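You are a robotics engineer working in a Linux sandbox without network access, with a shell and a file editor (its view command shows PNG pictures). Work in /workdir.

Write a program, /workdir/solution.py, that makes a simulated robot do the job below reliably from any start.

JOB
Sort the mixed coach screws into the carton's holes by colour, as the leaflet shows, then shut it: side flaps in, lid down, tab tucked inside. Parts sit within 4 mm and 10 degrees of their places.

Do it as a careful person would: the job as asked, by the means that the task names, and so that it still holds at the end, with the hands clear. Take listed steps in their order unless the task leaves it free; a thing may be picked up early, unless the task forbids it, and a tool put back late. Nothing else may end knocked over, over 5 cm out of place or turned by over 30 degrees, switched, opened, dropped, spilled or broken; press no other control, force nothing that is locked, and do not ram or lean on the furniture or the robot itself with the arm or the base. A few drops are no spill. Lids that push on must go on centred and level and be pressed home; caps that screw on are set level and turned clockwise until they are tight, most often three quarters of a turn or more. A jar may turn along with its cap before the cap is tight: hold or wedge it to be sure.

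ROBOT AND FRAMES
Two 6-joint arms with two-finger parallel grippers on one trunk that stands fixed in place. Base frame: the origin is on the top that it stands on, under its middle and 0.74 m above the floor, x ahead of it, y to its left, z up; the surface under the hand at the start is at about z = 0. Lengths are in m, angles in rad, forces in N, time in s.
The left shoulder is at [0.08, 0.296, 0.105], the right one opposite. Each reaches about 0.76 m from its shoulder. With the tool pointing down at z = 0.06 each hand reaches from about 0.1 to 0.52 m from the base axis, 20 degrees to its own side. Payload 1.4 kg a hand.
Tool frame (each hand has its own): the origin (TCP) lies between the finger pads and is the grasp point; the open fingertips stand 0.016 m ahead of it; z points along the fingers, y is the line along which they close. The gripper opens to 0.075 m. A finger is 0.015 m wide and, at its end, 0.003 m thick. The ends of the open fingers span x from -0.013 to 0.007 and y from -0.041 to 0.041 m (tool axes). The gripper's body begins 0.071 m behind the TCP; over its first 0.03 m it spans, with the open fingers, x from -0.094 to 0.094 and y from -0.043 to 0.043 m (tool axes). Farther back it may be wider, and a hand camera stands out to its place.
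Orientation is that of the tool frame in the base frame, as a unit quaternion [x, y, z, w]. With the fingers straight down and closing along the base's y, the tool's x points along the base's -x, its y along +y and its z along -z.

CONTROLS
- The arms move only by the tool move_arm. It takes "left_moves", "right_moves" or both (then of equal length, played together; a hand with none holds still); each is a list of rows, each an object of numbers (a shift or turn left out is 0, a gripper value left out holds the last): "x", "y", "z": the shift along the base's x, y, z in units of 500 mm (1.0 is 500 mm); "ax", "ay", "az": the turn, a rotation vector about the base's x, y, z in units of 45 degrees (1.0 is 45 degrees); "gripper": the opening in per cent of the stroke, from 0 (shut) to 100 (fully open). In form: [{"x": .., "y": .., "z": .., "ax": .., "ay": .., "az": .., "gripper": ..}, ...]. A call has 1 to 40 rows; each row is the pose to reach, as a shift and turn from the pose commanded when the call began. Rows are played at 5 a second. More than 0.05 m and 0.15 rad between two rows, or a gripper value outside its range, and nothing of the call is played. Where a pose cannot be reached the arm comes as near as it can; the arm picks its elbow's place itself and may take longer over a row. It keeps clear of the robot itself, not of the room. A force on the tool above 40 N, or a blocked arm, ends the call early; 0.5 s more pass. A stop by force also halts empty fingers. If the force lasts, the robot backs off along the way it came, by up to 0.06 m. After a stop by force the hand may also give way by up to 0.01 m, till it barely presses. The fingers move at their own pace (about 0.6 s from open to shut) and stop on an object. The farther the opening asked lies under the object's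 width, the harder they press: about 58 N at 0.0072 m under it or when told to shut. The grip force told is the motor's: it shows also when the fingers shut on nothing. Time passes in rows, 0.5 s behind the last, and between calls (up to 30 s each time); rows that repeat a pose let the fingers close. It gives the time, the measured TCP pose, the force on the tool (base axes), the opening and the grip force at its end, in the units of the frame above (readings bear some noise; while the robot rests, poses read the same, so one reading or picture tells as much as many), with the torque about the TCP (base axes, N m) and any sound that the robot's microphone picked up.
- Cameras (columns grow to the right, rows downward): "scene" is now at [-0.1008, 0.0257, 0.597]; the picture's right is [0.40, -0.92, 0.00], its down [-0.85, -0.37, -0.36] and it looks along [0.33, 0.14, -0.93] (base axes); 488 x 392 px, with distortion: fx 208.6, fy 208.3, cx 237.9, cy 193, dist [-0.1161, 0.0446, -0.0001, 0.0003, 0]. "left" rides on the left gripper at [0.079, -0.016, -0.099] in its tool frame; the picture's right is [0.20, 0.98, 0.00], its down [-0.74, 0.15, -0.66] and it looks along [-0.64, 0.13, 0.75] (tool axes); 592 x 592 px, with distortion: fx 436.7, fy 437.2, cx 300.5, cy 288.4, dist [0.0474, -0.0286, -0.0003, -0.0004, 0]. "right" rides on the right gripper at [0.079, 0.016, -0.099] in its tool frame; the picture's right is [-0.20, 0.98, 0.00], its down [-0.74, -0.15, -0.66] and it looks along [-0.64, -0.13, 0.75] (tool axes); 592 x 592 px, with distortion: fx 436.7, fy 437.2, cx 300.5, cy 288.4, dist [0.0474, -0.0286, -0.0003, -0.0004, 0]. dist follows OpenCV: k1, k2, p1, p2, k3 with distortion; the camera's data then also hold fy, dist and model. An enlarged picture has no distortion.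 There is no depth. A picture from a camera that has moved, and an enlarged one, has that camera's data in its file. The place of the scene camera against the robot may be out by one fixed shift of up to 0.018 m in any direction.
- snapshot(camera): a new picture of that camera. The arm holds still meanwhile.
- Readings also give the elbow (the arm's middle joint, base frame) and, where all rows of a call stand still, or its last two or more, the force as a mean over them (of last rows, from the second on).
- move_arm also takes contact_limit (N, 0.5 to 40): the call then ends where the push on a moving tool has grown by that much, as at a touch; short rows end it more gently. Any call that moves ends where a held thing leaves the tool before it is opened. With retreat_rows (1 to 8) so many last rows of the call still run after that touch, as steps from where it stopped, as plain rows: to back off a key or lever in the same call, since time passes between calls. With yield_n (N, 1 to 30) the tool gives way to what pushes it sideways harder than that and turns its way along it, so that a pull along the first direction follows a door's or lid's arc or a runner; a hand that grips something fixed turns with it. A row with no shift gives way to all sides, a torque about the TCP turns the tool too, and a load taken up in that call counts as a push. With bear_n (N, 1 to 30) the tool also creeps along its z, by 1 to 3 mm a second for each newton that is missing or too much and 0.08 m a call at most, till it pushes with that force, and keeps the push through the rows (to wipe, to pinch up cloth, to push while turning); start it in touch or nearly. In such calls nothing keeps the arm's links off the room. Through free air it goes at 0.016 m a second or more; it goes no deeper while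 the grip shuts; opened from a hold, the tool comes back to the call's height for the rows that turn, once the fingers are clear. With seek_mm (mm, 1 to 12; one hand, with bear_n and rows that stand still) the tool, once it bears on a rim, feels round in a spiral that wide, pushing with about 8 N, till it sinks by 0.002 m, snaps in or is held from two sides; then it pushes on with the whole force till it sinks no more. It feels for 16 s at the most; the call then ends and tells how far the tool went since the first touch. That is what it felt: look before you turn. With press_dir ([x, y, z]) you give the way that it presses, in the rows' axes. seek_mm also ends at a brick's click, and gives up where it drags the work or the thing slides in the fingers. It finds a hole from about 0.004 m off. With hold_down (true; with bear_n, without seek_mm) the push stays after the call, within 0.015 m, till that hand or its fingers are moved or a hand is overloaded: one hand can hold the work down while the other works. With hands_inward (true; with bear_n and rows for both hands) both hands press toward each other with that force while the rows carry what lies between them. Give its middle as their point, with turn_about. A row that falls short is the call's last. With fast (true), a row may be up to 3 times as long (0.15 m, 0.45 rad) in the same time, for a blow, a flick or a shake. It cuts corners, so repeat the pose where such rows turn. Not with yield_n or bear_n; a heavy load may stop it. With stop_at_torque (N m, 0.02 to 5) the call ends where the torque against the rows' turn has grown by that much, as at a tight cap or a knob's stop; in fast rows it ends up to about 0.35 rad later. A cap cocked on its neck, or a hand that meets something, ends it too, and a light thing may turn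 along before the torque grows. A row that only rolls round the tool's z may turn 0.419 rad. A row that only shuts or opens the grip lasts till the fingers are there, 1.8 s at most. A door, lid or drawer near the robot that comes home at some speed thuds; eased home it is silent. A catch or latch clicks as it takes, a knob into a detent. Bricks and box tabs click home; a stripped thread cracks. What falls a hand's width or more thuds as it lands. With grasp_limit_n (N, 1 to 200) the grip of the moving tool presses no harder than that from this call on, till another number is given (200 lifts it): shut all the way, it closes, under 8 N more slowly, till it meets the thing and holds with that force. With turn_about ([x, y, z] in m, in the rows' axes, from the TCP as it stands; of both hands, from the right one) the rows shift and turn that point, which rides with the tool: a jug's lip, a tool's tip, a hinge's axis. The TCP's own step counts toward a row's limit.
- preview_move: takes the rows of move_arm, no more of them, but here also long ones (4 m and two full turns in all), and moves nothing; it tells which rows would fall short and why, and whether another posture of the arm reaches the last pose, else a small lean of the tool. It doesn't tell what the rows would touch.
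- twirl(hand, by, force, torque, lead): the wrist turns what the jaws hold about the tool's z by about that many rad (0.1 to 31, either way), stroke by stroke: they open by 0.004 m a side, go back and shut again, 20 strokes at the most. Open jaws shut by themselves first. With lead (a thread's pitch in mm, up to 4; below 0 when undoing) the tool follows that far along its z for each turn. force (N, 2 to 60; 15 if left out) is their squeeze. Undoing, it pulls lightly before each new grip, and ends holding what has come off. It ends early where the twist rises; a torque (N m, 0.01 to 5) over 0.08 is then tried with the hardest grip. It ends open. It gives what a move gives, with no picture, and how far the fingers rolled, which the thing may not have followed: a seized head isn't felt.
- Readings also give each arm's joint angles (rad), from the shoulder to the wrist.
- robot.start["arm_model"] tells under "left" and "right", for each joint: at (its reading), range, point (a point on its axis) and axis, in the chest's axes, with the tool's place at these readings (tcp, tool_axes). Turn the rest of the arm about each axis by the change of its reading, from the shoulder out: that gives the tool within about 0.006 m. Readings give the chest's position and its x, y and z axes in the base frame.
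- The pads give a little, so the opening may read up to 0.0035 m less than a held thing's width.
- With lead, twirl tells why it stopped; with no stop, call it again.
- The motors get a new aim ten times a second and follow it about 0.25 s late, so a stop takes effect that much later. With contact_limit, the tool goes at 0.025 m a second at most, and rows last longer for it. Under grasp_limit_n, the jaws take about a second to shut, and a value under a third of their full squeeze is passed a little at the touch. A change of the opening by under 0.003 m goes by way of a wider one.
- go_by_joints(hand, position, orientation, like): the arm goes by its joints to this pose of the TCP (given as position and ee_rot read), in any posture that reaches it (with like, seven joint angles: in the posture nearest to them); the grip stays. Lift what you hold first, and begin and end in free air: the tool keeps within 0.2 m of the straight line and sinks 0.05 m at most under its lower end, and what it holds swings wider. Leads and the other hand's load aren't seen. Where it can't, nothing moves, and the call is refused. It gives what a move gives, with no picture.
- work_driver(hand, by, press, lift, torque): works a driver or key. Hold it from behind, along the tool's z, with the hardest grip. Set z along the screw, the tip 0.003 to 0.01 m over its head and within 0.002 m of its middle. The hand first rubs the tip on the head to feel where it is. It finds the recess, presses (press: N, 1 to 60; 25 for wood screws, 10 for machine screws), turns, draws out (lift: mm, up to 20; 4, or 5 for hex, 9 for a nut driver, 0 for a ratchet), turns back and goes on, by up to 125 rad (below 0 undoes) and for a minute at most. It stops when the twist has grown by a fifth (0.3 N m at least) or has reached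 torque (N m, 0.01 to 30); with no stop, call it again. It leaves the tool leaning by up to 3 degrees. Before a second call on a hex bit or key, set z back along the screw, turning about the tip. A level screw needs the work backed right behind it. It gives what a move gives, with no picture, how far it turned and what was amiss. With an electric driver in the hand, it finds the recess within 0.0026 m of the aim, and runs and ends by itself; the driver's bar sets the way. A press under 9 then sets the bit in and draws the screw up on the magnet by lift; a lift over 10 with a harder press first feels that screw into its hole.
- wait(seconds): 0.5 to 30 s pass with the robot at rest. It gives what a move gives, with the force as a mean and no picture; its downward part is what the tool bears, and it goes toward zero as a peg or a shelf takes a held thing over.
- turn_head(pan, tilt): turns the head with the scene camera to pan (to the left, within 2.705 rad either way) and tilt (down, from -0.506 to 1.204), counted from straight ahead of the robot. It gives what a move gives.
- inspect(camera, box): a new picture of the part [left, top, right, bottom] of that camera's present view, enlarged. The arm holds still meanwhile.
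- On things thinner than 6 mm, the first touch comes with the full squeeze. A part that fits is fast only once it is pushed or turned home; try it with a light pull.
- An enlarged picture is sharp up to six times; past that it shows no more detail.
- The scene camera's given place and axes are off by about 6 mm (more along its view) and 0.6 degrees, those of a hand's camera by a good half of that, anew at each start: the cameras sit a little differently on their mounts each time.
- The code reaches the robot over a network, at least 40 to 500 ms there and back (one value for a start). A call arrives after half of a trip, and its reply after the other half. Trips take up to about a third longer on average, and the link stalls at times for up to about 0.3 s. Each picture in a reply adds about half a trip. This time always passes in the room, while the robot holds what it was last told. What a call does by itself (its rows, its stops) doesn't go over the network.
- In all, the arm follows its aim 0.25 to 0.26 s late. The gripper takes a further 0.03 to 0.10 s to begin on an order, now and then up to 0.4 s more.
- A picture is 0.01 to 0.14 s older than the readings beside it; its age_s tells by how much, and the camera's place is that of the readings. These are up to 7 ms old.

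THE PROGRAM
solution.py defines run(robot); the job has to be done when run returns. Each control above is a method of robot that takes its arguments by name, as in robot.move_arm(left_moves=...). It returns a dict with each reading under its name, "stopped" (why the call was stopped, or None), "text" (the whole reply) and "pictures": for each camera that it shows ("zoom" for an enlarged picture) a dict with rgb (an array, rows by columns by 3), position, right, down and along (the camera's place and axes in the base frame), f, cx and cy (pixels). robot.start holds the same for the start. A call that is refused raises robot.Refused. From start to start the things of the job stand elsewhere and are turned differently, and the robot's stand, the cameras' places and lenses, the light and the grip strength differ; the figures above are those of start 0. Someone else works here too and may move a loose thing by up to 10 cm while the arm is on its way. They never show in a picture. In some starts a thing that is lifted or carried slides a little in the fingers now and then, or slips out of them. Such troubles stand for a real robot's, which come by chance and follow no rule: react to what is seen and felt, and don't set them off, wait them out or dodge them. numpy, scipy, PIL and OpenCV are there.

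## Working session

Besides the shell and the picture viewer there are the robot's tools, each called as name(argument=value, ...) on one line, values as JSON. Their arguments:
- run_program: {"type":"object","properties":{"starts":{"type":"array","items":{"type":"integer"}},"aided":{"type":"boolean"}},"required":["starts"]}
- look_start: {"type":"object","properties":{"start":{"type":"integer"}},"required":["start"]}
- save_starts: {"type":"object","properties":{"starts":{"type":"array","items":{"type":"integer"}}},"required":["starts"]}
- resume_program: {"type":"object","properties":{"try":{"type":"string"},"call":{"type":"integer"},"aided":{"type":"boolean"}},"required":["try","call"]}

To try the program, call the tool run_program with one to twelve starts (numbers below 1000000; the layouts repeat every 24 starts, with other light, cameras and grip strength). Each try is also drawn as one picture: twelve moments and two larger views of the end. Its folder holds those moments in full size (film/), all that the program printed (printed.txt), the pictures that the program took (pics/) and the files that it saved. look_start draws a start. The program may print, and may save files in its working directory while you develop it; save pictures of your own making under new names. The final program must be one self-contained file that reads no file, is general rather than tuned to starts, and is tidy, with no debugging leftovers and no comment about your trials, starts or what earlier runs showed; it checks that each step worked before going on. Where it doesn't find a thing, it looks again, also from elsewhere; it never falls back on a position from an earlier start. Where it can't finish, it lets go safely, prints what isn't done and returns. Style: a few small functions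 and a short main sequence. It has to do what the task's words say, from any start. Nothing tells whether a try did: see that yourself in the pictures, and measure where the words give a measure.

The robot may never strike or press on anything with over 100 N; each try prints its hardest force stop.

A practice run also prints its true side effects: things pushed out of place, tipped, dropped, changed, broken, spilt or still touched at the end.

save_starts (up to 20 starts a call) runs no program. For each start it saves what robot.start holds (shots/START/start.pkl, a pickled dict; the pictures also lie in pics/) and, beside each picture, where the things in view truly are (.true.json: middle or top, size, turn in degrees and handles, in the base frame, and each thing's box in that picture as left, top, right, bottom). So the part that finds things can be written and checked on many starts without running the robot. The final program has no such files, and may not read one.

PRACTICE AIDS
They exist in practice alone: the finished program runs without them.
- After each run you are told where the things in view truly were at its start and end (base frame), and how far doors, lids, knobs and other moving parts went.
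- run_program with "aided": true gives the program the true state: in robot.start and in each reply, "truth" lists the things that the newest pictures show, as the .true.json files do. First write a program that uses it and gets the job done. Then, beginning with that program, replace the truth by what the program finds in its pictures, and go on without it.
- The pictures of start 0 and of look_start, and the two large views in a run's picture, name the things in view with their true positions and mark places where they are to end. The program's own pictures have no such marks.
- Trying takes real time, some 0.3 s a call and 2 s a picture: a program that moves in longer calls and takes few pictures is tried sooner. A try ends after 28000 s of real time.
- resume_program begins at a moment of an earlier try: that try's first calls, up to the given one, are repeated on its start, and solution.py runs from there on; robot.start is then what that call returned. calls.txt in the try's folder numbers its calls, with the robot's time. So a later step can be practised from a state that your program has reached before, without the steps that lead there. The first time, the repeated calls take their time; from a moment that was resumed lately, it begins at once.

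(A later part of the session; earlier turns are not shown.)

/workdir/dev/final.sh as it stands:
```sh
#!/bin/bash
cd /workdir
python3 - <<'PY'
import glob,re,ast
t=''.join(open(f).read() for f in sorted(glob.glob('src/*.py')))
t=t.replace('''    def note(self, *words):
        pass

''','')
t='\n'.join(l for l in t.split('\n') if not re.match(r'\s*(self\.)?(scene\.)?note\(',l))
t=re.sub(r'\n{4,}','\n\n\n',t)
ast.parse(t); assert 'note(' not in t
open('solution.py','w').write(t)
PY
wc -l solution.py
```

run_program(starts=[63,64,65,66,67,68,69,70,71,72,73,74], aided=false)

```text
start 63: the program ran to its end; ended at 495 s after 261 calls; force stops 0; side effects: none; picture: runs/041_start63/film.png
truly, at the start (base frame, m): coach screw carton middle [0.178, 0.154, 0.028], turned -82.0 degrees; yellow coach screw middle [0.146, 0.476, 0.029], turned -98.0 degrees; yellow coach screw middle [0.188, 0.419, 0.029], turned -98.0 degrees; yellow coach screw middle [0.239, -0.072, 0.029], turned -72.0 degrees; black coach screw middle [0.139, 0.426, 0.029], turned -98.0 degrees; black coach screw middle [0.286, -0.056, 0.029], turned -72.0 degrees; zinc coach screw middle [0.196, 0.469, 0.029], turned -98.0 degrees; zinc coach screw middle [0.223, -0.024, 0.029], turned -72.0 degrees; screw block middle [0.167, 0.448, 0.014], turned -98.0 degrees; leaflet middle [0.361, 0.335, 0.133], turned -94.0 degrees; left coach screw carton flap middle [0.165, 0.239, 0.069], turned to 132.0 degrees (shut 0.0, open 200.0); screw block middle [0.255, -0.04, 0.014], turned -72.0 degrees; coach screw carton lid middle [0.25, 0.164, 0.091], turned to 129.6 degrees (shut 0.0, open 200.0); coach screw carton tab middle [0.274, 0.168, 0.131], turned to 30.7 degrees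 (shut 5.0, open 100.0); right coach screw carton flap middle [0.19, 0.067, 0.068], turned to 138.0 degrees (shut 0.0, open 200.0)
truly, at the end (base frame, m): coach screw carton middle [0.185, 0.155, 0.028], turned -80.0 degrees; yellow coach screw middle [0.201, 0.175, 0.027], turned -20.0 degrees; yellow coach screw middle [0.161, 0.168, 0.027], turned -20.0 degrees; black coach screw middle [0.167, 0.135, 0.027], turned 159.0 degrees; black coach screw middle [0.208, 0.142, 0.027], turned -20.0 degrees; zinc coach screw middle [0.214, 0.109, 0.027], turned -140.0 degrees; zinc coach screw middle [0.174, 0.102, 0.027], turned -20.0 degrees; leaflet middle [0.361, 0.335, 0.133], turned -94.0 degrees; left coach screw carton flap middle [0.174, 0.213, 0.057], turned to 1.5 degrees (shut 0.0, open 200.0); screw block middle [0.167, 0.447, 0.014], turned -98.0 degrees; coach screw carton lid middle [0.187, 0.156, 0.059], turned to 0.0 degrees (shut 0.0, open 200.0); coach screw carton tab middle [0.144, 0.148, 0.052], turned to 5.8 degrees (shut 5.0, open 100.0); right coach screw carton flap middle [0.195, 0.098, 0.057], turned to 1.5 degrees (shut 0.0, open 200.0); screw block middle [0.255, -0.04, 0.014], turned -72.0 degrees
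truly, parts that move: left coach screw carton flap turns from 0 (shut) to 200 (open) degrees: 132 at the start, -0 to 132.1 on the way, 1.5 at the end; coach screw carton lid turns from 0 (shut) to 200 (open) degrees: 129.6 at the start, -0 to 130.8 on the way, 0 at the end; coach screw carton tab turns from 5 (shut) to 100 (open) degrees: 30.7 at the start, -15 to 32.5 on the way, 5.8 at the end; right coach screw carton flap turns from 0 (shut) to 200 (open) degrees: 138 at the start, -0 to 138.1 on the way, 1.5 at the end
The screws are sorted and the carton is shut.

start 64: the program ran to its end; ended at 539 s after 254 calls; force stops 0; side effects: none; picture: runs/041_start64/film.png
truly, at the start (base frame, m): coach screw carton middle [0.2, 0.159, 0.028], turned -112.0 degrees; yellow coach screw middle [0.113, 0.461, 0.029], turned -59.0 degrees; yellow coach screw middle [0.181, 0.444, 0.029], turned -59.0 degrees; yellow coach screw middle [0.154, -0.15, 0.029], turned -105.0 degrees; yellow coach screw middle [0.215, -0.114, 0.029], turned -105.0 degrees; black coach screw middle [0.202, -0.162, 0.029], turned -105.0 degrees; zinc coach screw middle [0.156, 0.487, 0.029], turned -59.0 degrees; zinc coach screw middle [0.167, -0.101, 0.029], turned -105.0 degrees; screw block middle [0.147, 0.452, 0.014], turned -59.0 degrees; screw block middle [0.184, -0.132, 0.014], turned -105.0 degrees; leaflet middle [0.415, 0.398, 0.133], turned -88.0 degrees; left coach screw carton flap middle [0.232, 0.239, 0.069], turned to 132.0 degrees (shut 0.0, open 200.0); coach screw carton tab middle [0.289, 0.123, 0.132], turned to 36.0 degrees (shut 5.0, open 100.0); right coach screw carton flap middle [0.167, 0.078, 0.068], turned to 138.0 degrees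 (shut 0.0, open 200.0); coach screw carton lid middle [0.267, 0.132, 0.092], turned to 128.0 degrees (shut 0.0, open 200.0)
truly, at the end (base frame, m): coach screw carton middle [0.204, 0.156, 0.028], turned -112.0 degrees; yellow coach screw middle [0.241, 0.195, 0.027], turned -111.0 degrees; yellow coach screw middle [0.204, 0.211, 0.027], turned -111.0 degrees; yellow coach screw middle [0.191, 0.179, 0.027], turned 9.0 degrees; yellow coach screw middle [0.229, 0.164, 0.027], turned 8.0 degrees; black coach screw middle [0.179, 0.147, 0.027], turned -172.0 degrees; black coach screw middle [0.216, 0.132, 0.027], turned 8.0 degrees; zinc coach screw middle [0.204, 0.1, 0.027], turned -172.0 degrees; zinc coach screw middle [0.166, 0.116, 0.027], turned 8.0 degrees; leaflet middle [0.415, 0.398, 0.133], turned -88.0 degrees; left coach screw carton flap middle [0.225, 0.21, 0.057], turned to 1.5 degrees (shut 0.0, open 200.0); coach screw carton lid middle [0.205, 0.155, 0.059], turned to 0.0 degrees (shut 0.0, open 200.0); screw block middle [0.147, 0.452, 0.014], turned -59.0 degrees; coach screw carton tab middle [0.165, 0.171, 0.052], turned to 5.8 degrees (shut 5.0, open 100.0); screw block middle [0.184, -0.132, 0.014], turned -105.0 degrees; right coach screw carton flap middle [0.182, 0.102, 0.057], turned to 1.5 degrees (shut 0.0, open 200.0)
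truly, parts that move: left coach screw carton flap turns from 0 (shut) to 200 (open) degrees: 132 at the start, -0 to 132.1 on the way, 1.5 at the end; coach screw carton tab turns from 5 (shut) to 100 (open) degrees: 36 at the start, -0.1 to 36 on the way, 5.8 at the end; right coach screw carton flap turns from 0 (shut) to 200 (open) degrees: 138 at the start, -0 to 138.1 on the way, 1.5 at the end; coach screw carton lid turns from 0 (shut) to 200 (open) degrees: 128 at the start, -0 to 129.7 on the way, 0 at the end
The screws are sorted and the carton is shut.

start 65: the program ran to its end; ended at 503 s after 265 calls; force stops 0; side effects: none; picture: runs/041_start65/film.png
truly, at the start (base frame, m): coach screw carton middle [0.146, 0.102, 0.028], turned -102.0 degrees; yellow coach screw middle [0.199, 0.351, 0.029], turned -91.0 degrees; yellow coach screw middle [0.13, -0.137, 0.029], turned -121.0 degrees; yellow coach screw middle [0.199, -0.12, 0.029], turned -121.0 degrees; black coach screw middle [0.173, -0.163, 0.029], turned -121.0 degrees; zinc coach screw middle [0.2, 0.401, 0.029], turned -91.0 degrees; zinc coach screw middle [0.156, -0.094, 0.029], turned -121.0 degrees; screw block middle [0.174, 0.377, 0.014], turned -91.0 degrees; leaflet middle [0.371, 0.344, 0.133], turned -84.0 degrees; left coach screw carton flap middle [0.163, 0.186, 0.069], turned to 132.0 degrees (shut 0.0, open 200.0); screw block middle [0.165, -0.129, 0.014], turned -121.0 degrees; coach screw carton lid middle [0.216, 0.087, 0.092], turned to 128.0 degrees (shut 0.0, open 200.0); coach screw carton tab middle [0.24, 0.082, 0.132], turned to 36.0 degrees (shut 5.0, open 100.0); right coach screw carton flap middle [0.128, 0.017, 0.068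], turned to 138.0 degrees (shut 0.0, open 200.0)
truly, at the end (base frame, m): coach screw carton middle [0.15, 0.101, 0.028], turned -102.0 degrees; yellow coach screw middle [0.18, 0.147, 0.027], turned -102.0 degrees; yellow coach screw middle [0.142, 0.156, 0.027], turned -162.0 degrees; yellow coach screw middle [0.134, 0.122, 0.027], turned -162.0 degrees; yellow coach screw middle [0.174, 0.113, 0.027], turned -43.0 degrees; black coach screw middle [0.128, 0.089, 0.027], turned 137.0 degrees; black coach screw middle [0.166, 0.08, 0.027], turned -42.0 degrees; zinc coach screw middle [0.159, 0.047, 0.027], turned -163.0 degrees; zinc coach screw middle [0.12, 0.056, 0.027], turned -162.0 degrees; leaflet middle [0.371, 0.344, 0.133], turned -84.0 degrees; screw block middle [0.174, 0.376, 0.014], turned -91.0 degrees; left coach screw carton flap middle [0.162, 0.158, 0.057], turned to 1.5 degrees (shut 0.0, open 200.0); screw block middle [0.164, -0.129, 0.014], turned -121.0 degrees
truly, parts that move: left coach screw carton flap turns from 0 (shut) to 200 (open) degrees: 132 at the start, -0 to 132.1 on the way, 1.5 at the end; coach screw carton lid turns from 0 (shut) to 200 (open) degrees: 128 at the start, -0 to 129.1 on the way, 0 at the end; coach screw carton tab turns from 5 (shut) to 100 (open) degrees: 36 at the start, -11.6 to 36 on the way, 5.8 at the end; right coach screw carton flap turns from 0 (shut) to 200 (open) degrees: 138 at the start, -0 to 138.1 on the way, 1.5 at the end
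The screws are sorted and the carton is shut.

start 66: the program ran to its end; ended at 470 s after 248 calls; force stops 0; side effects: none; picture: runs/041_start66/film.png
truly, at the start (base frame, m): coach screw carton middle [0.181, 0.177, 0.028], turned -109.0 degrees; yellow coach screw middle [0.134, 0.465, 0.029], turned -55.0 degrees; yellow coach screw middle [0.204, 0.453, 0.029], turned -55.0 degrees; yellow coach screw middle [0.099, -0.098, 0.029], turned -87.0 degrees; yellow coach screw middle [0.146, -0.046, 0.029], turned -87.0 degrees; black coach screw middle [0.163, 0.424, 0.029], turned -55.0 degrees; black coach screw middle [0.149, -0.095, 0.029], turned -87.0 degrees; zinc coach screw middle [0.096, -0.048, 0.029], turned -87.0 degrees; screw block middle [0.169, 0.459, 0.014], turned -55.0 degrees; leaflet middle [0.402, 0.465, 0.133], turned -96.0 degrees; left coach screw carton flap middle [0.209, 0.258, 0.069], turned to 132.0 degrees (shut 0.0, open 200.0); screw block middle [0.122, -0.072, 0.014], turned -87.0 degrees; coach screw carton lid middle [0.249, 0.153, 0.092], turned to 128.0 degrees (shut 0.0, open 200.0)
truly, at the end (base frame, m): coach screw carton middle [0.188, 0.18, 0.028], turned -108.0 degrees; yellow coach screw middle [0.223, 0.222, 0.027], turned -47.0 degrees; yellow coach screw middle [0.186, 0.235, 0.027], turned -161.0 degrees; yellow coach screw middle [0.175, 0.202, 0.027], turned 12.0 degrees; yellow coach screw middle [0.213, 0.19, 0.027], turned -108.0 degrees; black coach screw middle [0.164, 0.17, 0.027], turned -168.0 degrees; black coach screw middle [0.202, 0.157, 0.027], turned -50.0 degrees; zinc coach screw middle [0.192, 0.125, 0.027], turned -170.0 degrees; zinc coach screw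 middle [0.154, 0.138, 0.027], turned -48.0 degrees; leaflet middle [0.402, 0.465, 0.133], turned -96.0 degrees; left coach screw carton flap middle [0.207, 0.235, 0.057], turned to 1.5 degrees (shut 0.0, open 200.0); coach screw carton lid middle [0.19, 0.179, 0.059], turned to 0.0 degrees (shut 0.0, open 200.0); screw block middle [0.168, 0.458, 0.014], turned -55.0 degrees; coach screw carton tab middle [0.149, 0.193, 0.052], turned to 5.8 degrees (shut 5.0, open 100.0); right coach screw carton flap middle [0.17, 0.124, 0.057], turned to 1.5 degrees (shut 0.0, open 200.0)
truly, parts that move: left coach screw carton flap turns from 0 (shut) to 200 (open) degrees: 132 at the start, -0 to 132.1 on the way, 1.5 at the end; coach screw carton lid turns from 0 (shut) to 200 (open) degrees: 128 at the start, -0 to 130.3 on the way, 0 at the end; coach screw carton tab turns from 5 (shut) to 100 (open) degrees: 36 at the start, -1.9 to 36 on the way, 5.8 at the end; right coach screw carton flap turns from 0 (shut) to 200 (open) degrees: 138 at the start, -0 to 138.1 on the way, 1.5 at the end
The screws are sorted and the carton is shut.

start 67: the program ran to its end; ended at 470 s after 260 calls; force stops 0; side effects: none; picture: runs/041_start67/film.png
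truly, at the start (base frame, m): coach screw carton middle [0.188, 0.031, 0.028], turned -70.0 degrees; yellow coach screw middle [0.155, 0.246, 0.029], turned -75.0 degrees; yellow coach screw middle [0.216, 0.211, 0.029], turned -75.0 degrees; yellow coach screw middle [0.266, -0.176, 0.029], turned -69.0 degrees; yellow coach screw middle [0.294, -0.111, 0.029], turned -69.0 degrees; black coach screw middle [0.167, 0.198, 0.029], turned -75.0 degrees; black coach screw middle [0.312, -0.158, 0.029], turned -69.0 degrees; zinc coach screw middle [0.203, 0.259, 0.029], turned -75.0 degrees; zinc coach screw middle [0.248, -0.129, 0.029], turned -69.0 degrees; leaflet middle [0.399, 0.333, 0.133], turned -81.0 degrees; screw block middle [0.185, 0.229, 0.014], turned -75.0 degrees; screw block middle [0.28, -0.144, 0.014], turned -69.0 degrees; coach screw carton tab middle [0.278, 0.064, 0.132], turned to 36.0 degrees (shut 5.0, open 100.0); left coach screw carton flap middle [0.158, 0.112, 0.069], turned to 132.0 degrees (shut 0.0, open 200.0); coach screw carton lid middle [0.255, 0.056, 0.092], turned to 128.0 degrees (shut 0.0, open 200.0); right coach screw carton flap middle [0.217, -0.051, 0.068], turned to 138.0 degrees (shut 0.0, open 200.0)
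truly, at the end (base frame, m): coach screw carton middle [0.194, 0.037, 0.028], turned -68.0 degrees; yellow coach screw middle [0.169, 0.045, 0.027], turned -10.0 degrees; yellow coach screw middle [0.206, 0.06, 0.027], turned -8.0 degrees; black coach screw middle [0.219, 0.028, 0.027], turned -127.0 degrees; black coach screw middle [0.182, 0.014, 0.027], turned -8.0 degrees; zinc coach screw middle [0.232, -0.003, 0.027], turned -129.0 degrees; zinc coach screw middle [0.194, -0.018, 0.027], turned -10.0 degrees; leaflet middle [0.399, 0.333, 0.133], turned -81.0 degrees; screw block middle [0.279, -0.144, 0.014], turned -69.0 degrees; screw block middle [0.185, 0.229, 0.014], turned -75.0 degrees
truly, parts that move: coach screw carton tab turns from 5 (shut) to 100 (open) degrees: 36 at the start, -13.4 to 36 on the way, 5.8 at the end; left coach screw carton flap turns from 0 (shut) to 200 (open) degrees: 132 at the start, -0 to 132.1 on the way, 1.5 at the end; coach screw carton lid turns from 0 (shut) to 200 (open) degrees: 128 at the start, -0 to 129.9 on the way, 0 at the end; right coach screw carton flap turns from 0 (shut) to 200 (open) degrees: 138 at the start, -0 to 138.1 on the way, 1.5 at the end
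The screws are sorted and the carton is shut.

start 68: the program ran to its end; ended at 501 s after 270 calls; force stops 0; side effects: none; picture: runs/041_start68/film.png
truly, at the start (base frame, m): coach screw carton middle [0.12, 0.091, 0.028], turned -98.0 degrees; yellow coach screw middle [0.195, 0.283, 0.029], turned -100.0 degrees; yellow coach screw middle [0.236, 0.225, 0.029], turned -100.0 degrees; yellow coach screw middle [0.202, -0.141, 0.029], turned -62.0 degrees; yellow coach screw middle [0.223, -0.074, 0.029], turned -62.0 degrees; black coach screw middle [0.186, 0.234, 0.029], turned -100.0 degrees; black coach screw middle [0.247, -0.118, 0.029], turned -62.0 degrees; zinc coach screw middle [0.244, 0.274, 0.029], turned -100.0 degrees; zinc coach screw middle [0.179, -0.097, 0.029], turned -62.0 degrees; leaflet middle [0.416, 0.341, 0.133], turned -92.0 degrees; screw block middle [0.215, 0.254, 0.014], turned -100.0 degrees; left coach screw carton flap middle [0.132, 0.176, 0.069], turned to 132.0 degrees (shut 0.0, open 200.0); coach screw carton tab middle [0.215, 0.077, 0.132], turned to 36.0 degrees (shut 5.0, open 100.0); coach screw carton lid middle [0.191, 0.08, 0.092], turned to 128.0 degrees (shut 0.0, open 200.0); screw block middle [0.213, -0.107, 0.014], turned -62.0 degrees; right coach screw carton flap middle [0.107, 0.004, 0.068], turned to 138.0 degrees (shut 0.0, open 200.0)
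truly, at the end (base frame, m): coach screw carton middle [0.127, 0.096, 0.028], turned -98.0 degrees; yellow coach screw middle [0.153, 0.144, 0.027], turned -158.0 degrees; yellow coach screw middle [0.114, 0.15, 0.027], turned 137.0 degrees; yellow coach screw middle [0.149, 0.11, 0.027], turned -38.0 degrees; yellow coach screw middle [0.11, 0.116, 0.027], turned 18.0 degrees; black coach screw middle [0.144, 0.076, 0.027], turned -97.0 degrees; black coach screw middle [0.105, 0.082, 0.027], turned 22.0 degrees; zinc coach screw middle [0.139, 0.042, 0.027], turned 83.0 degrees; zinc coach screw middle [0.1, 0.048, 0.027], turned 23.0 degrees; leaflet middle [0.416, 0.341, 0.133], turned -92.0 degrees; screw block middle [0.215, 0.254, 0.014], turned -100.0 degrees; left coach screw carton flap middle [0.134, 0.154, 0.057], turned to 1.5 degrees (shut 0.0, open 200.0); screw block middle [0.212, -0.108, 0.014], turned -62.0 degrees
truly, parts that move: left coach screw carton flap turns from 0 (shut) to 200 (open) degrees: 132 at the start, -0 to 132.1 on the way, 1.5 at the end; coach screw carton tab turns from 5 (shut) to 100 (open) degrees: 36 at the start, -4.6 to 36 on the way, 5.8 at the end; coach screw carton lid turns from 0 (shut) to 200 (open) degrees: 128 at the start, -0 to 129.6 on the way, 0 at the end; right coach screw carton flap turns from 0 (shut) to 200 (open) degrees: 138 at the start, -0 to 138.1 on the way, 1.5 at the end
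The screws are sorted and the carton is shut.

start 69: the program ran to its end; ended at 597 s after 280 calls; force stops 0; side effects: none; picture: runs/041_start69/film.png
truly, at the start (base frame, m): coach screw carton middle [0.131, 0.071, 0.028], turned -77.0 degrees; yellow coach screw middle [0.23, 0.363, 0.029], turned -119.0 degrees; yellow coach screw middle [0.249, 0.295, 0.029], turned -119.0 degrees; yellow coach screw middle [0.211, -0.147, 0.029], turned -104.0 degrees; black coach screw middle [0.26, -0.159, 0.029], turned -104.0 degrees; zinc coach screw middle [0.274, 0.339, 0.029], turned -119.0 degrees; screw block middle [0.24, 0.329, 0.014], turned -119.0 degrees; leaflet middle [0.437, 0.332, 0.133], turned -92.0 degrees; coach screw carton tab middle [0.225, 0.092, 0.132], turned to 36.0 degrees (shut 5.0, open 100.0); coach screw carton lid middle [0.201, 0.087, 0.092], turned to 128.0 degrees (shut 0.0, open 200.0); left coach screw carton flap middle [0.112, 0.155, 0.069], turned to 132.0 degrees (shut 0.0, open 200.0); screw block middle [0.242, -0.129, 0.014], turned -104.0 degrees; right coach screw carton flap middle [0.15, -0.014, 0.068], turned to 138.0 degrees (shut 0.0, open 200.0)
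truly, at the end (base frame, m): coach screw carton middle [0.139, 0.073, 0.028], turned -75.0 degrees; yellow coach screw middle [0.146, 0.127, 0.027], turned -134.0 degrees; yellow coach screw middle [0.107, 0.117, 0.027], turned -135.0 degrees; yellow coach screw middle [0.115, 0.084, 0.027], turned 45.0 degrees; yellow coach screw middle [0.155, 0.094, 0.027], turned -15.0 degrees; black coach screw middle [0.125, 0.051, 0.027], turned 46.0 degrees; black coach screw middle [0.163, 0.062, 0.027], turned -14.0 degrees; zinc coach screw middle [0.172, 0.028, 0.027], turned -136.0 degrees; zinc coach screw middle [0.133, 0.018, 0.027], turned -13.0 degrees; leaflet middle [0.437, 0.332, 0.133], turned -92.0 degrees; screw block middle [0.239, 0.329, 0.014], turned -119.0 degrees; screw block middle [0.241, -0.129, 0.014], turned -104.0 degrees; left coach screw carton flap middle [0.124, 0.129, 0.057], turned to 1.5 degrees (shut 0.0, open 200.0)
truly, parts that move: coach screw carton tab turns from 5 (shut) to 100 (open) degrees: 36 at the start, -15 to 36 on the way, 5.8 at the end; coach screw carton lid turns from 0 (shut) to 200 (open) degrees: 128 at the start, -0 to 129.7 on the way, 0 at the end; left coach screw carton flap turns from 0 (shut) to 200 (open) degrees: 132 at the start, -0 to 132.1 on the way, 1.5 at the end; right coach screw carton flap turns from 0 (shut) to 200 (open) degrees: 138 at the start, -0 to 138.2 on the way, 1.5 at the end
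The screws are sorted and the carton is shut.

start 70: the program ran to its end; ended at 534 s after 255 calls; force stops 0; side effects: none; picture: runs/041_start70/film.png
truly, at the start (base frame, m): coach screw carton middle [0.148, 0.111, 0.028], turned -98.0 degrees; yellow coach screw middle [0.24, 0.35, 0.029], turned -120.0 degrees; yellow coach screw middle [0.258, 0.282, 0.029], turned -120.0 degrees; yellow coach screw middle [0.176, -0.221, 0.029], turned -84.0 degrees; yellow coach screw middle [0.22, -0.166, 0.029], turned -84.0 degrees; black coach screw middle [0.215, 0.307, 0.029], turned -120.0 degrees; black coach screw middle [0.226, -0.216, 0.029], turned -84.0 degrees; zinc coach screw middle [0.283, 0.325, 0.029], turned -120.0 degrees; zinc coach screw middle [0.171, -0.171, 0.029], turned -84.0 degrees; screw block middle [0.249, 0.316, 0.014], turned -120.0 degrees; leaflet middle [0.441, 0.342, 0.133], turned -90.0 degrees; left coach screw carton flap middle [0.161, 0.196, 0.069], turned to 132.0 degrees (shut 0.0, open 200.0); coach screw carton tab middle [0.244, 0.097, 0.132], turned to 36.0 degrees (shut 5.0, open 100.0); coach screw carton lid middle [0.22, 0.1, 0.092], turned to 128.0 degrees (shut 0.0, open 200.0); screw block middle [0.198, -0.194, 0.014], turned -84.0 degrees; right coach screw carton flap middle [0.136, 0.024, 0.068], turned to 138.0 degrees (shut 0.0, open 200.0)
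truly, at the end (base frame, m): coach screw carton middle [0.15, 0.113, 0.028], turned -98.0 degrees; yellow coach screw middle [0.177, 0.16, 0.027], turned -98.0 degrees; yellow coach screw middle [0.137, 0.166, 0.027], turned -99.0 degrees; yellow coach screw middle [0.132, 0.133, 0.027], turned -39.0 degrees; yellow coach screw middle [0.173, 0.127, 0.027], turned -38.0 degrees; black coach screw middle [0.129, 0.099, 0.027], turned 142.0 degrees; black coach screw middle [0.167, 0.094, 0.027], turned -37.0 degrees; zinc coach screw middle [0.163, 0.059, 0.027], turned -158.0 degrees; zinc coach screw middle [0.124, 0.065, 0.027], turned 22.0 degrees; leaflet middle [0.441, 0.342, 0.133], turned -90.0 degrees; screw block middle [0.249, 0.316, 0.014], turned -120.0 degrees; screw block middle [0.198, -0.194, 0.014], turned -84.0 degrees; left coach screw carton flap middle [0.158, 0.17, 0.057], turned to 1.5 degrees (shut 0.0, open 200.0); coach screw carton lid middle [0.152, 0.112, 0.059], turned to 0.0 degrees (shut 0.0, open 200.0)
truly, parts that move: left coach screw carton flap turns from 0 (shut) to 200 (open) degrees: 132 at the start, -0 to 132.1 on the way, 1.5 at the end; coach screw carton tab turns from 5 (shut) to 100 (open) degrees: 36 at the start, -12.2 to 36 on the way, 5.8 at the end; coach screw carton lid turns from 0 (shut) to 200 (open) degrees: 128 at the start, -0 to 129.6 on the way, 0 at the end; right coach screw carton flap turns from 0 (shut) to 200 (open) degrees: 138 at the start, -0 to 138.1 on the way, 1.5 at the end
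The screws are sorted and the carton is shut.

start 71: the program ran to its end; ended at 538 s after 262 calls; force stops 0; side effects: none; picture: runs/041_start71/film.png
truly, at the start (base frame, m): coach screw carton middle [0.184, 0.106, 0.028], turned -104.0 degrees; yellow coach screw middle [0.222, 0.411, 0.029], turned -77.0 degrees; yellow coach screw middle [0.153, -0.191, 0.029], turned -56.0 degrees; yellow coach screw middle [0.167, -0.122, 0.029], turned -56.0 degrees; black coach screw middle [0.195, -0.164, 0.029], turned -56.0 degrees; zinc coach screw middle [0.211, 0.46, 0.029], turned -77.0 degrees; zinc coach screw middle [0.126, -0.15, 0.029], turned -56.0 degrees; screw block middle [0.192, 0.43, 0.014], turned -77.0 degrees; leaflet middle [0.4, 0.383, 0.133], turned -82.0 degrees; screw block middle [0.16, -0.157, 0.014], turned -56.0 degrees; left coach screw carton flap middle [0.204, 0.189, 0.069], turned to 132.0 degrees (shut 0.0, open 200.0); coach screw carton tab middle [0.277, 0.083, 0.132], turned to 36.0 degrees (shut 5.0, open 100.0); right coach screw carton flap middle [0.163, 0.021, 0.068], turned to 138.0 degrees (shut 0.0, open 200.0); coach screw carton lid middle [0.254, 0.088, 0.092], turned to 128.0 degrees (shut 0.0, open 200.0)
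truly, at the end (base frame, m): coach screw carton middle [0.187, 0.106, 0.028], turned -103.0 degrees; yellow coach screw middle [0.219, 0.151, 0.027], turned -103.0 degrees; yellow coach screw middle [0.18, 0.161, 0.027], turned -103.0 degrees; yellow coach screw middle [0.172, 0.127, 0.027], turned -42.0 degrees; yellow coach screw middle [0.211, 0.118, 0.027], turned -43.0 degrees; black coach screw middle [0.203, 0.085, 0.027], turned 136.0 degrees; black coach screw middle [0.165, 0.095, 0.027], turned 17.0 degrees; zinc coach screw middle [0.196, 0.052, 0.027], turned -164.0 degrees; zinc coach screw middle [0.156, 0.061, 0.027], turned -43.0 degrees; leaflet middle [0.4, 0.383, 0.133], turned -82.0 degrees; screw block middle [0.192, 0.43, 0.014], turned -77.0 degrees; left coach screw carton flap middle [0.201, 0.163, 0.057], turned to 1.5 degrees (shut 0.0, open 200.0); screw block middle [0.16, -0.157, 0.014], turned -56.0 degrees; coach screw carton lid middle [0.189, 0.106, 0.059], turned to 0.0 degrees (shut 0.0, open 200.0)
truly, parts that move: left coach screw carton flap turns from 0 (shut) to 200 (open) degrees: 132 at the start, -0 to 132.1 on the way, 1.5 at the end; coach screw carton tab turns from 5 (shut) to 100 (open) degrees: 36 at the start, -15 to 36 on the way, 5.8 at the end; right coach screw carton flap turns from 0 (shut) to 200 (open) degrees: 138 at the start, -0 to 138.1 on the way, 1.5 at the end; coach screw carton lid turns from 0 (shut) to 200 (open) degrees: 128 at the start, -0 to 129.7 on the way, 0 at the end
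The screws are sorted and the carton is shut.

start 72: the program ran to its end; ended at 478 s after 259 calls; force stops 0; side effects: none; picture: runs/041_start72/film.png
truly, at the start (base frame, m): coach screw carton middle [0.175, 0.14, 0.028], turned -73.0 degrees; yellow coach screw middle [0.23, 0.384, 0.029], turned -66.0 degrees; yellow coach screw middle [0.174, -0.063, 0.029], turned -79.0 degrees; yellow coach screw middle [0.214, -0.004, 0.029], turned -79.0 degrees; black coach screw middle [0.184, 0.363, 0.029], turned -66.0 degrees; black coach screw middle [0.223, -0.054, 0.029], turned -79.0 degrees; zinc coach screw middle [0.165, -0.014, 0.029], turned -79.0 degrees; coach screw carton tab middle [0.267, 0.168, 0.132], turned to 36.0 degrees (shut 5.0, open 100.0); coach screw carton lid middle [0.244, 0.161, 0.092], turned to 128.0 degrees (shut 0.0, open 200.0); left coach screw carton flap middle [0.15, 0.222, 0.069], turned to 132.0 degrees (shut 0.0, open 200.0); screw block middle [0.197, 0.396, 0.014], turned -66.0 degrees; right coach screw carton flap middle [0.2, 0.056, 0.068], turned to 138.0 degrees (shut 0.0, open 200.0); leaflet middle [0.419, 0.425, 0.133], turned -99.0 degrees; screw block middle [0.194, -0.034, 0.014], turned -79.0 degrees
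truly, at the end (base frame, m): coach screw carton middle [0.183, 0.144, 0.028], turned -72.0 degrees; yellow coach screw middle [0.16, 0.154, 0.027], turned -8.0 degrees; yellow coach screw middle [0.197, 0.167, 0.027], turned -12.0 degrees; black coach screw middle [0.17, 0.122, 0.027], turned 169.0 degrees; black coach screw middle [0.208, 0.134, 0.027], turned -13.0 degrees; zinc coach screw middle [0.218, 0.101, 0.027], turned -132.0 degrees; zinc coach screw middle [0.18, 0.089, 0.027], turned -12.0 degrees; leaflet middle [0.419, 0.425, 0.133], turned -99.0 degrees; screw block middle [0.196, 0.396, 0.014], turned -66.0 degrees; left coach screw carton flap middle [0.165, 0.2, 0.057], turned to 1.5 degrees (shut 0.0, open 200.0); coach screw carton lid middle [0.185, 0.145, 0.059], turned to 0.0 degrees (shut 0.0, open 200.0); coach screw carton tab middle [0.144, 0.132, 0.052], turned to 5.8 degrees (shut 5.0, open 100.0)
truly, parts that move: coach screw carton tab turns from 5 (shut) to 100 (open) degrees: 36 at the start, -15 to 36 on the way, 5.8 at the end; coach screw carton lid turns from 0 (shut) to 200 (open) degrees: 128 at the start, -0 to 130 on the way, 0 at the end; left coach screw carton flap turns from 0 (shut) to 200 (open) degrees: 132 at the start, -0 to 132.1 on the way, 1.5 at the end; right coach screw carton flap turns from 0 (shut) to 200 (open) degrees: 138 at the start, -0 to 138.1 on the way, 1.5 at the end
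The screws are sorted and the carton is shut.

start 73: the program ran to its end; ended at 532 s after 273 calls; force stops 0; side effects: none; picture: runs/041_start73/film.png
truly, at the start (base frame, m): coach screw carton middle [0.131, 0.016, 0.028], turned -71.0 degrees; yellow coach screw middle [0.171, 0.312, 0.029], turned -53.0 degrees; yellow coach screw middle [0.241, 0.303, 0.029], turned -53.0 degrees; yellow coach screw middle [0.189, -0.247, 0.029], turned -78.0 degrees; yellow coach screw middle [0.227, -0.188, 0.029], turned -78.0 degrees; black coach screw middle [0.202, 0.272, 0.029], turned -53.0 degrees; black coach screw middle [0.238, -0.237, 0.029], turned -78.0 degrees; zinc coach screw middle [0.211, 0.342, 0.029], turned -53.0 degrees; zinc coach screw middle [0.178, -0.199, 0.029], turned -78.0 degrees; leaflet middle [0.428, 0.382, 0.133], turned -88.0 degrees; screw block middle [0.206, 0.307, 0.014], turned -53.0 degrees; screw block middle [0.208, -0.218, 0.014], turned -78.0 degrees; coach screw carton tab middle [0.222, 0.047, 0.132], turned to 36.0 degrees (shut 5.0, open 100.0); coach screw carton lid middle [0.199, 0.039, 0.092], turned to 128.0 degrees (shut 0.0, open 200.0); left coach screw carton flap middle [0.102, 0.097, 0.069], turned to 132.0 degrees (shut 0.0, open 200.0); right coach screw carton flap middle [0.159, -0.067, 0.068], turned to 138.0 degrees (shut 0.0, open 200.0)
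truly, at the end (base frame, m): coach screw carton middle [0.141, 0.02, 0.028], turned -68.0 degrees; yellow coach screw middle [0.103, 0.06, 0.027], turned -129.0 degrees; yellow coach screw middle [0.141, 0.075, 0.027], turned 172.0 degrees; yellow coach screw middle [0.116, 0.029, 0.027], turned -68.0 degrees; yellow coach screw middle [0.154, 0.044, 0.027], turned -8.0 degrees; black coach screw middle [0.167, 0.012, 0.027], turned 172.0 degrees; black coach screw middle [0.129, -0.003, 0.027], turned -7.0 degrees; zinc coach screw middle [0.142, -0.035, 0.027], turned -67.0 degrees; zinc coach screw middle [0.179, -0.02, 0.027], turned 50.0 degrees; leaflet middle [0.428, 0.382, 0.133], turned -88.0 degrees; screw block middle [0.206, 0.307, 0.014], turned -53.0 degrees; screw block middle [0.208, -0.218, 0.014], turned -78.0 degrees; right coach screw carton flap middle [0.163, -0.034, 0.057], turned to 1.5 degrees (shut 0.0, open 200.0)
truly, parts that move: coach screw carton tab turns from 5 (shut) to 100 (open) degrees: 36 at the start, -15 to 36 on the way, 5.8 at the end; coach screw carton lid turns from 0 (shut) to 200 (open) degrees: 128 at the start, -0 to 129.7 on the way, 0 at the end; left coach screw carton flap turns from 0 (shut) to 200 (open) degrees: 132 at the start, -0 to 132.1 on the way, 1.5 at the end; right coach screw carton flap turns from 0 (shut) to 200 (open) degrees: 138 at the start, -0 to 138.1 on the way, 1.5 at the end
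The screws are sorted and the carton is shut.

start 74: the program ran to its end; ended at 460 s after 257 calls; force stops 0; side effects: none; picture: runs/041_start74/film.png
truly, at the start (base frame, m): coach screw carton middle [0.178, 0.186, 0.028], turned -80.0 degrees; yellow coach screw middle [0.199, 0.39, 0.029], turned -116.0 degrees; yellow coach screw middle [0.223, 0.323, 0.029], turned -116.0 degrees; yellow coach screw middle [0.242, -0.133, 0.029], turned -53.0 degrees; yellow coach screw middle [0.252, -0.063, 0.029], turned -53.0 degrees; black coach screw middle [0.177, 0.345, 0.029], turned -116.0 degrees; black coach screw middle [0.282, -0.103, 0.029], turned -53.0 degrees; zinc coach screw middle [0.244, 0.368, 0.029], turned -116.0 degrees; zinc coach screw middle [0.212, -0.092, 0.029], turned -53.0 degrees; coach screw carton tab middle [0.273, 0.203, 0.132], turned to 36.0 degrees (shut 5.0, open 100.0); coach screw carton lid middle [0.249, 0.199, 0.092], turned to 128.0 degrees (shut 0.0, open 200.0); leaflet middle [0.429, 0.338, 0.133], turned -86.0 degrees; left coach screw carton flap middle [0.163, 0.271, 0.069], turned to 132.0 degrees (shut 0.0, open 200.0); screw block middle [0.211, 0.357, 0.014], turned -116.0 degrees; right coach screw carton flap middle [0.194, 0.1, 0.068], turned to 138.0 degrees (shut 0.0, open 200.0); screw block middle [0.247, -0.098, 0.014], turned -53.0 degrees
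truly, at the end (base frame, m): coach screw carton middle [0.183, 0.19, 0.028], turned -79.0 degrees; yellow coach screw middle [0.16, 0.203, 0.027], turned -19.0 degrees; yellow coach screw middle [0.2, 0.212, 0.027], turned -19.0 degrees; black coach screw middle [0.167, 0.17, 0.027], turned -79.0 degrees; black coach screw middle [0.207, 0.178, 0.027], turned -19.0 degrees; zinc coach screw middle [0.213, 0.145, 0.027], turned -139.0 degrees; zinc coach screw middle [0.173, 0.137, 0.027], turned -19.0 degrees; leaflet middle [0.429, 0.338, 0.133], turned -86.0 degrees; left coach screw carton flap middle [0.172, 0.248, 0.057], turned to 1.5 degrees (shut 0.0, open 200.0); screw block middle [0.21, 0.356, 0.014], turned -116.0 degrees; coach screw carton lid middle [0.185, 0.191, 0.059], turned to 0.0 degrees (shut 0.0, open 200.0); coach screw carton tab middle [0.143, 0.182, 0.052], turned to 5.8 degrees (shut 5.0, open 100.0); screw block middle [0.247, -0.098, 0.014], turned -53.0 degrees; right coach screw carton flap middle [0.194, 0.133, 0.057], turned to 1.5 degrees (shut 0.0, open 200.0)
truly, parts that move: coach screw carton tab turns from 5 (shut) to 100 (open) degrees: 36 at the start, -7.8 to 36 on the way, 5.8 at the end; coach screw carton lid turns from 0 (shut) to 200 (open) degrees: 128 at the start, -0 to 129.4 on the way, 0 at the end; left coach screw carton flap turns from 0 (shut) to 200 (open) degrees: 132 at the start, -0 to 132.1 on the way, 1.5 at the end; right coach screw carton flap turns from 0 (shut) to 200 (open) degrees: 138 at the start, -0 to 138.1 on the way, 1.5 at the end
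The screws are sorted and the carton is shut.
```

```bash
cd /workdir; cp solution.py /tmp/final_v1.py; cp solution.py dev/final_v1.py
ls runs/041_start63 runs/041_start63/pics | head -80; tail -n 60 runs/041_start63/calls.txt | cut -c1-100 | grep -n inspect
```

```text
runs/041_start63:
calls.txt
film
film.png
pics
printed.txt
solution.py

runs/041_start63/pics:
000_left.json
000_left.png
000_right.json
000_right.png
000_scene.json
000_scene.png
002_left.json
002_left.png
005_left.json
005_left.png
006_right.json
006_right.png
008_right.json
008_right.png
011_scene.json
011_scene.png
012_zoom.json
012_zoom.png
013_zoom.json
013_zoom.png
015_zoom.json
015_zoom.png
016_zoom.json
016_zoom.png
018_zoom.json
018_zoom.png
019_zoom.json
019_zoom.png
022_right.json
022_right.png
024_right.json
024_right.png
028_left.json
028_left.png
031_left.json
031_left.png
035_left.json
035_left.png
037_left.json
037_left.png
046_left.json
046_left.png
049_left.json
049_left.png
060_left.json
060_left.png
062_left.json
062_left.png
073_left.json
073_left.png
077_left.json
077_left.png
088_right.json
088_right.png
091_right.json
091_right.png
100_right.json
100_right.png
103_right.json
103_right.png
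116_right.json
116_right.png
118_right.json
118_right.png
128_right.json
128_right.png
131_right.json
131_right.png
141_right.json
141_right.png
144_right.json
10:211 335.4 s inspect
29:230 407.3 s inspect
42:243 459.1 s inspect
60:261 494.4 s inspect
```

View /workdir/runs/041_start63/film.png

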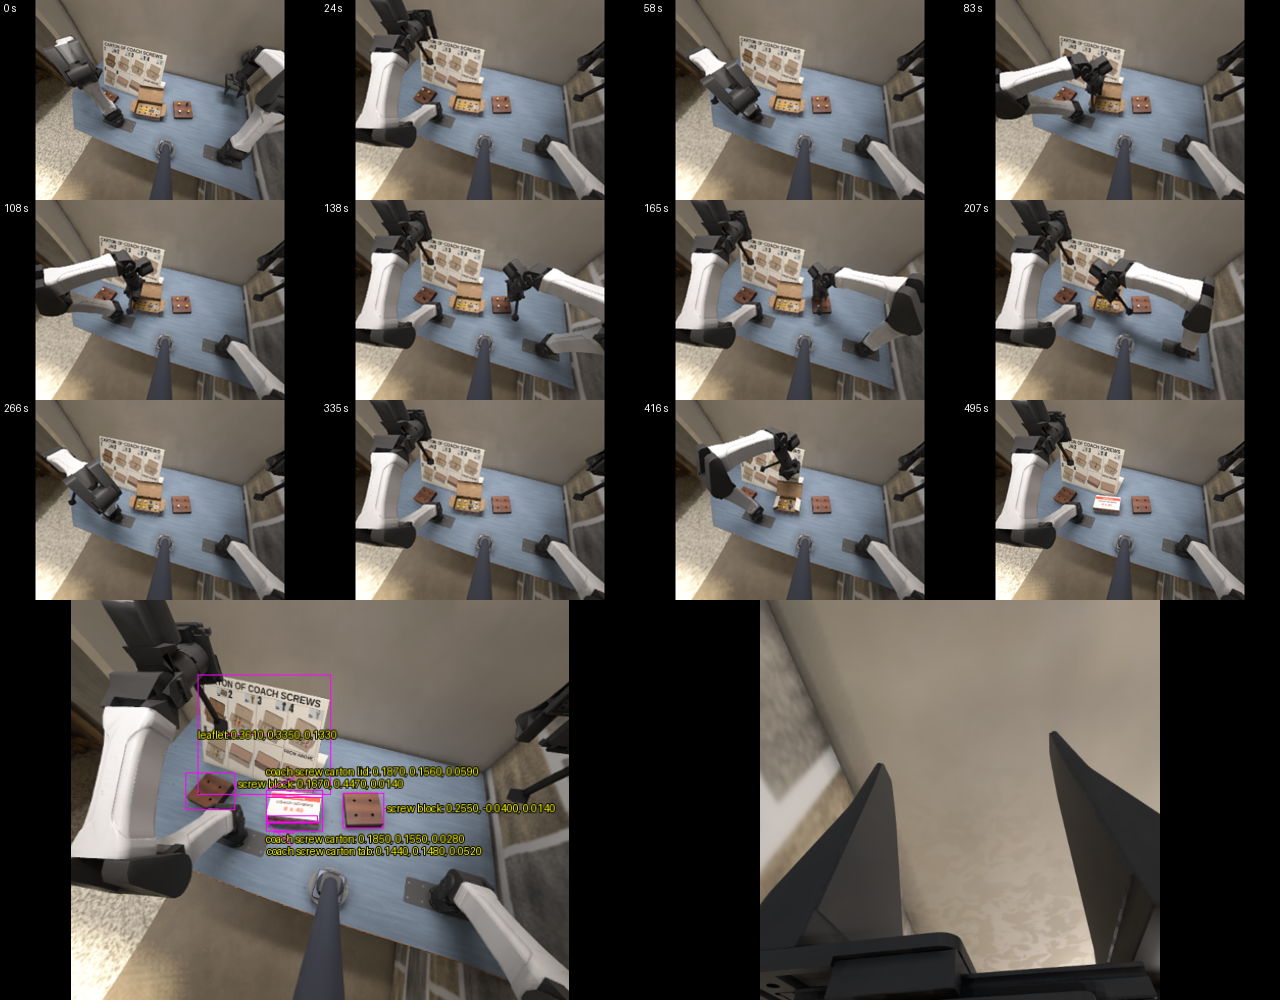

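```bash
cd /workdir; cat > dev/endsheet.py <<'EOF'
import sys,glob
from PIL import Image,ImageDraw
runs=sorted(glob.glob(f'/workdir/runs/{sys.argv[1]}_*'),key=lambda r:int(r.split('start')[-1]))
W,H=320,256; sheet=Image.new('RGB',(W*6,H*((len(runs)+2)//3)))
for i,r in enumerate(runs):
    z=sorted(glob.glob(r+'/pics/*_zoom.png'))
    for j,f in enumerate((z[-4],z[-1])):
        im=Image.open(f).convert('RGB').resize((W,H)); ImageDraw.Draw(im).text((3,3),r.split('/')[-1]+' '+f.split('/')[-1],fill=(255,255,0))
        sheet.paste(im,((i%3*2+j)*W,i//3*H))
sheet.save('/tmp/end.png')
EOF
python3 dev/endsheet.py 041
```

```text
(no output)
```

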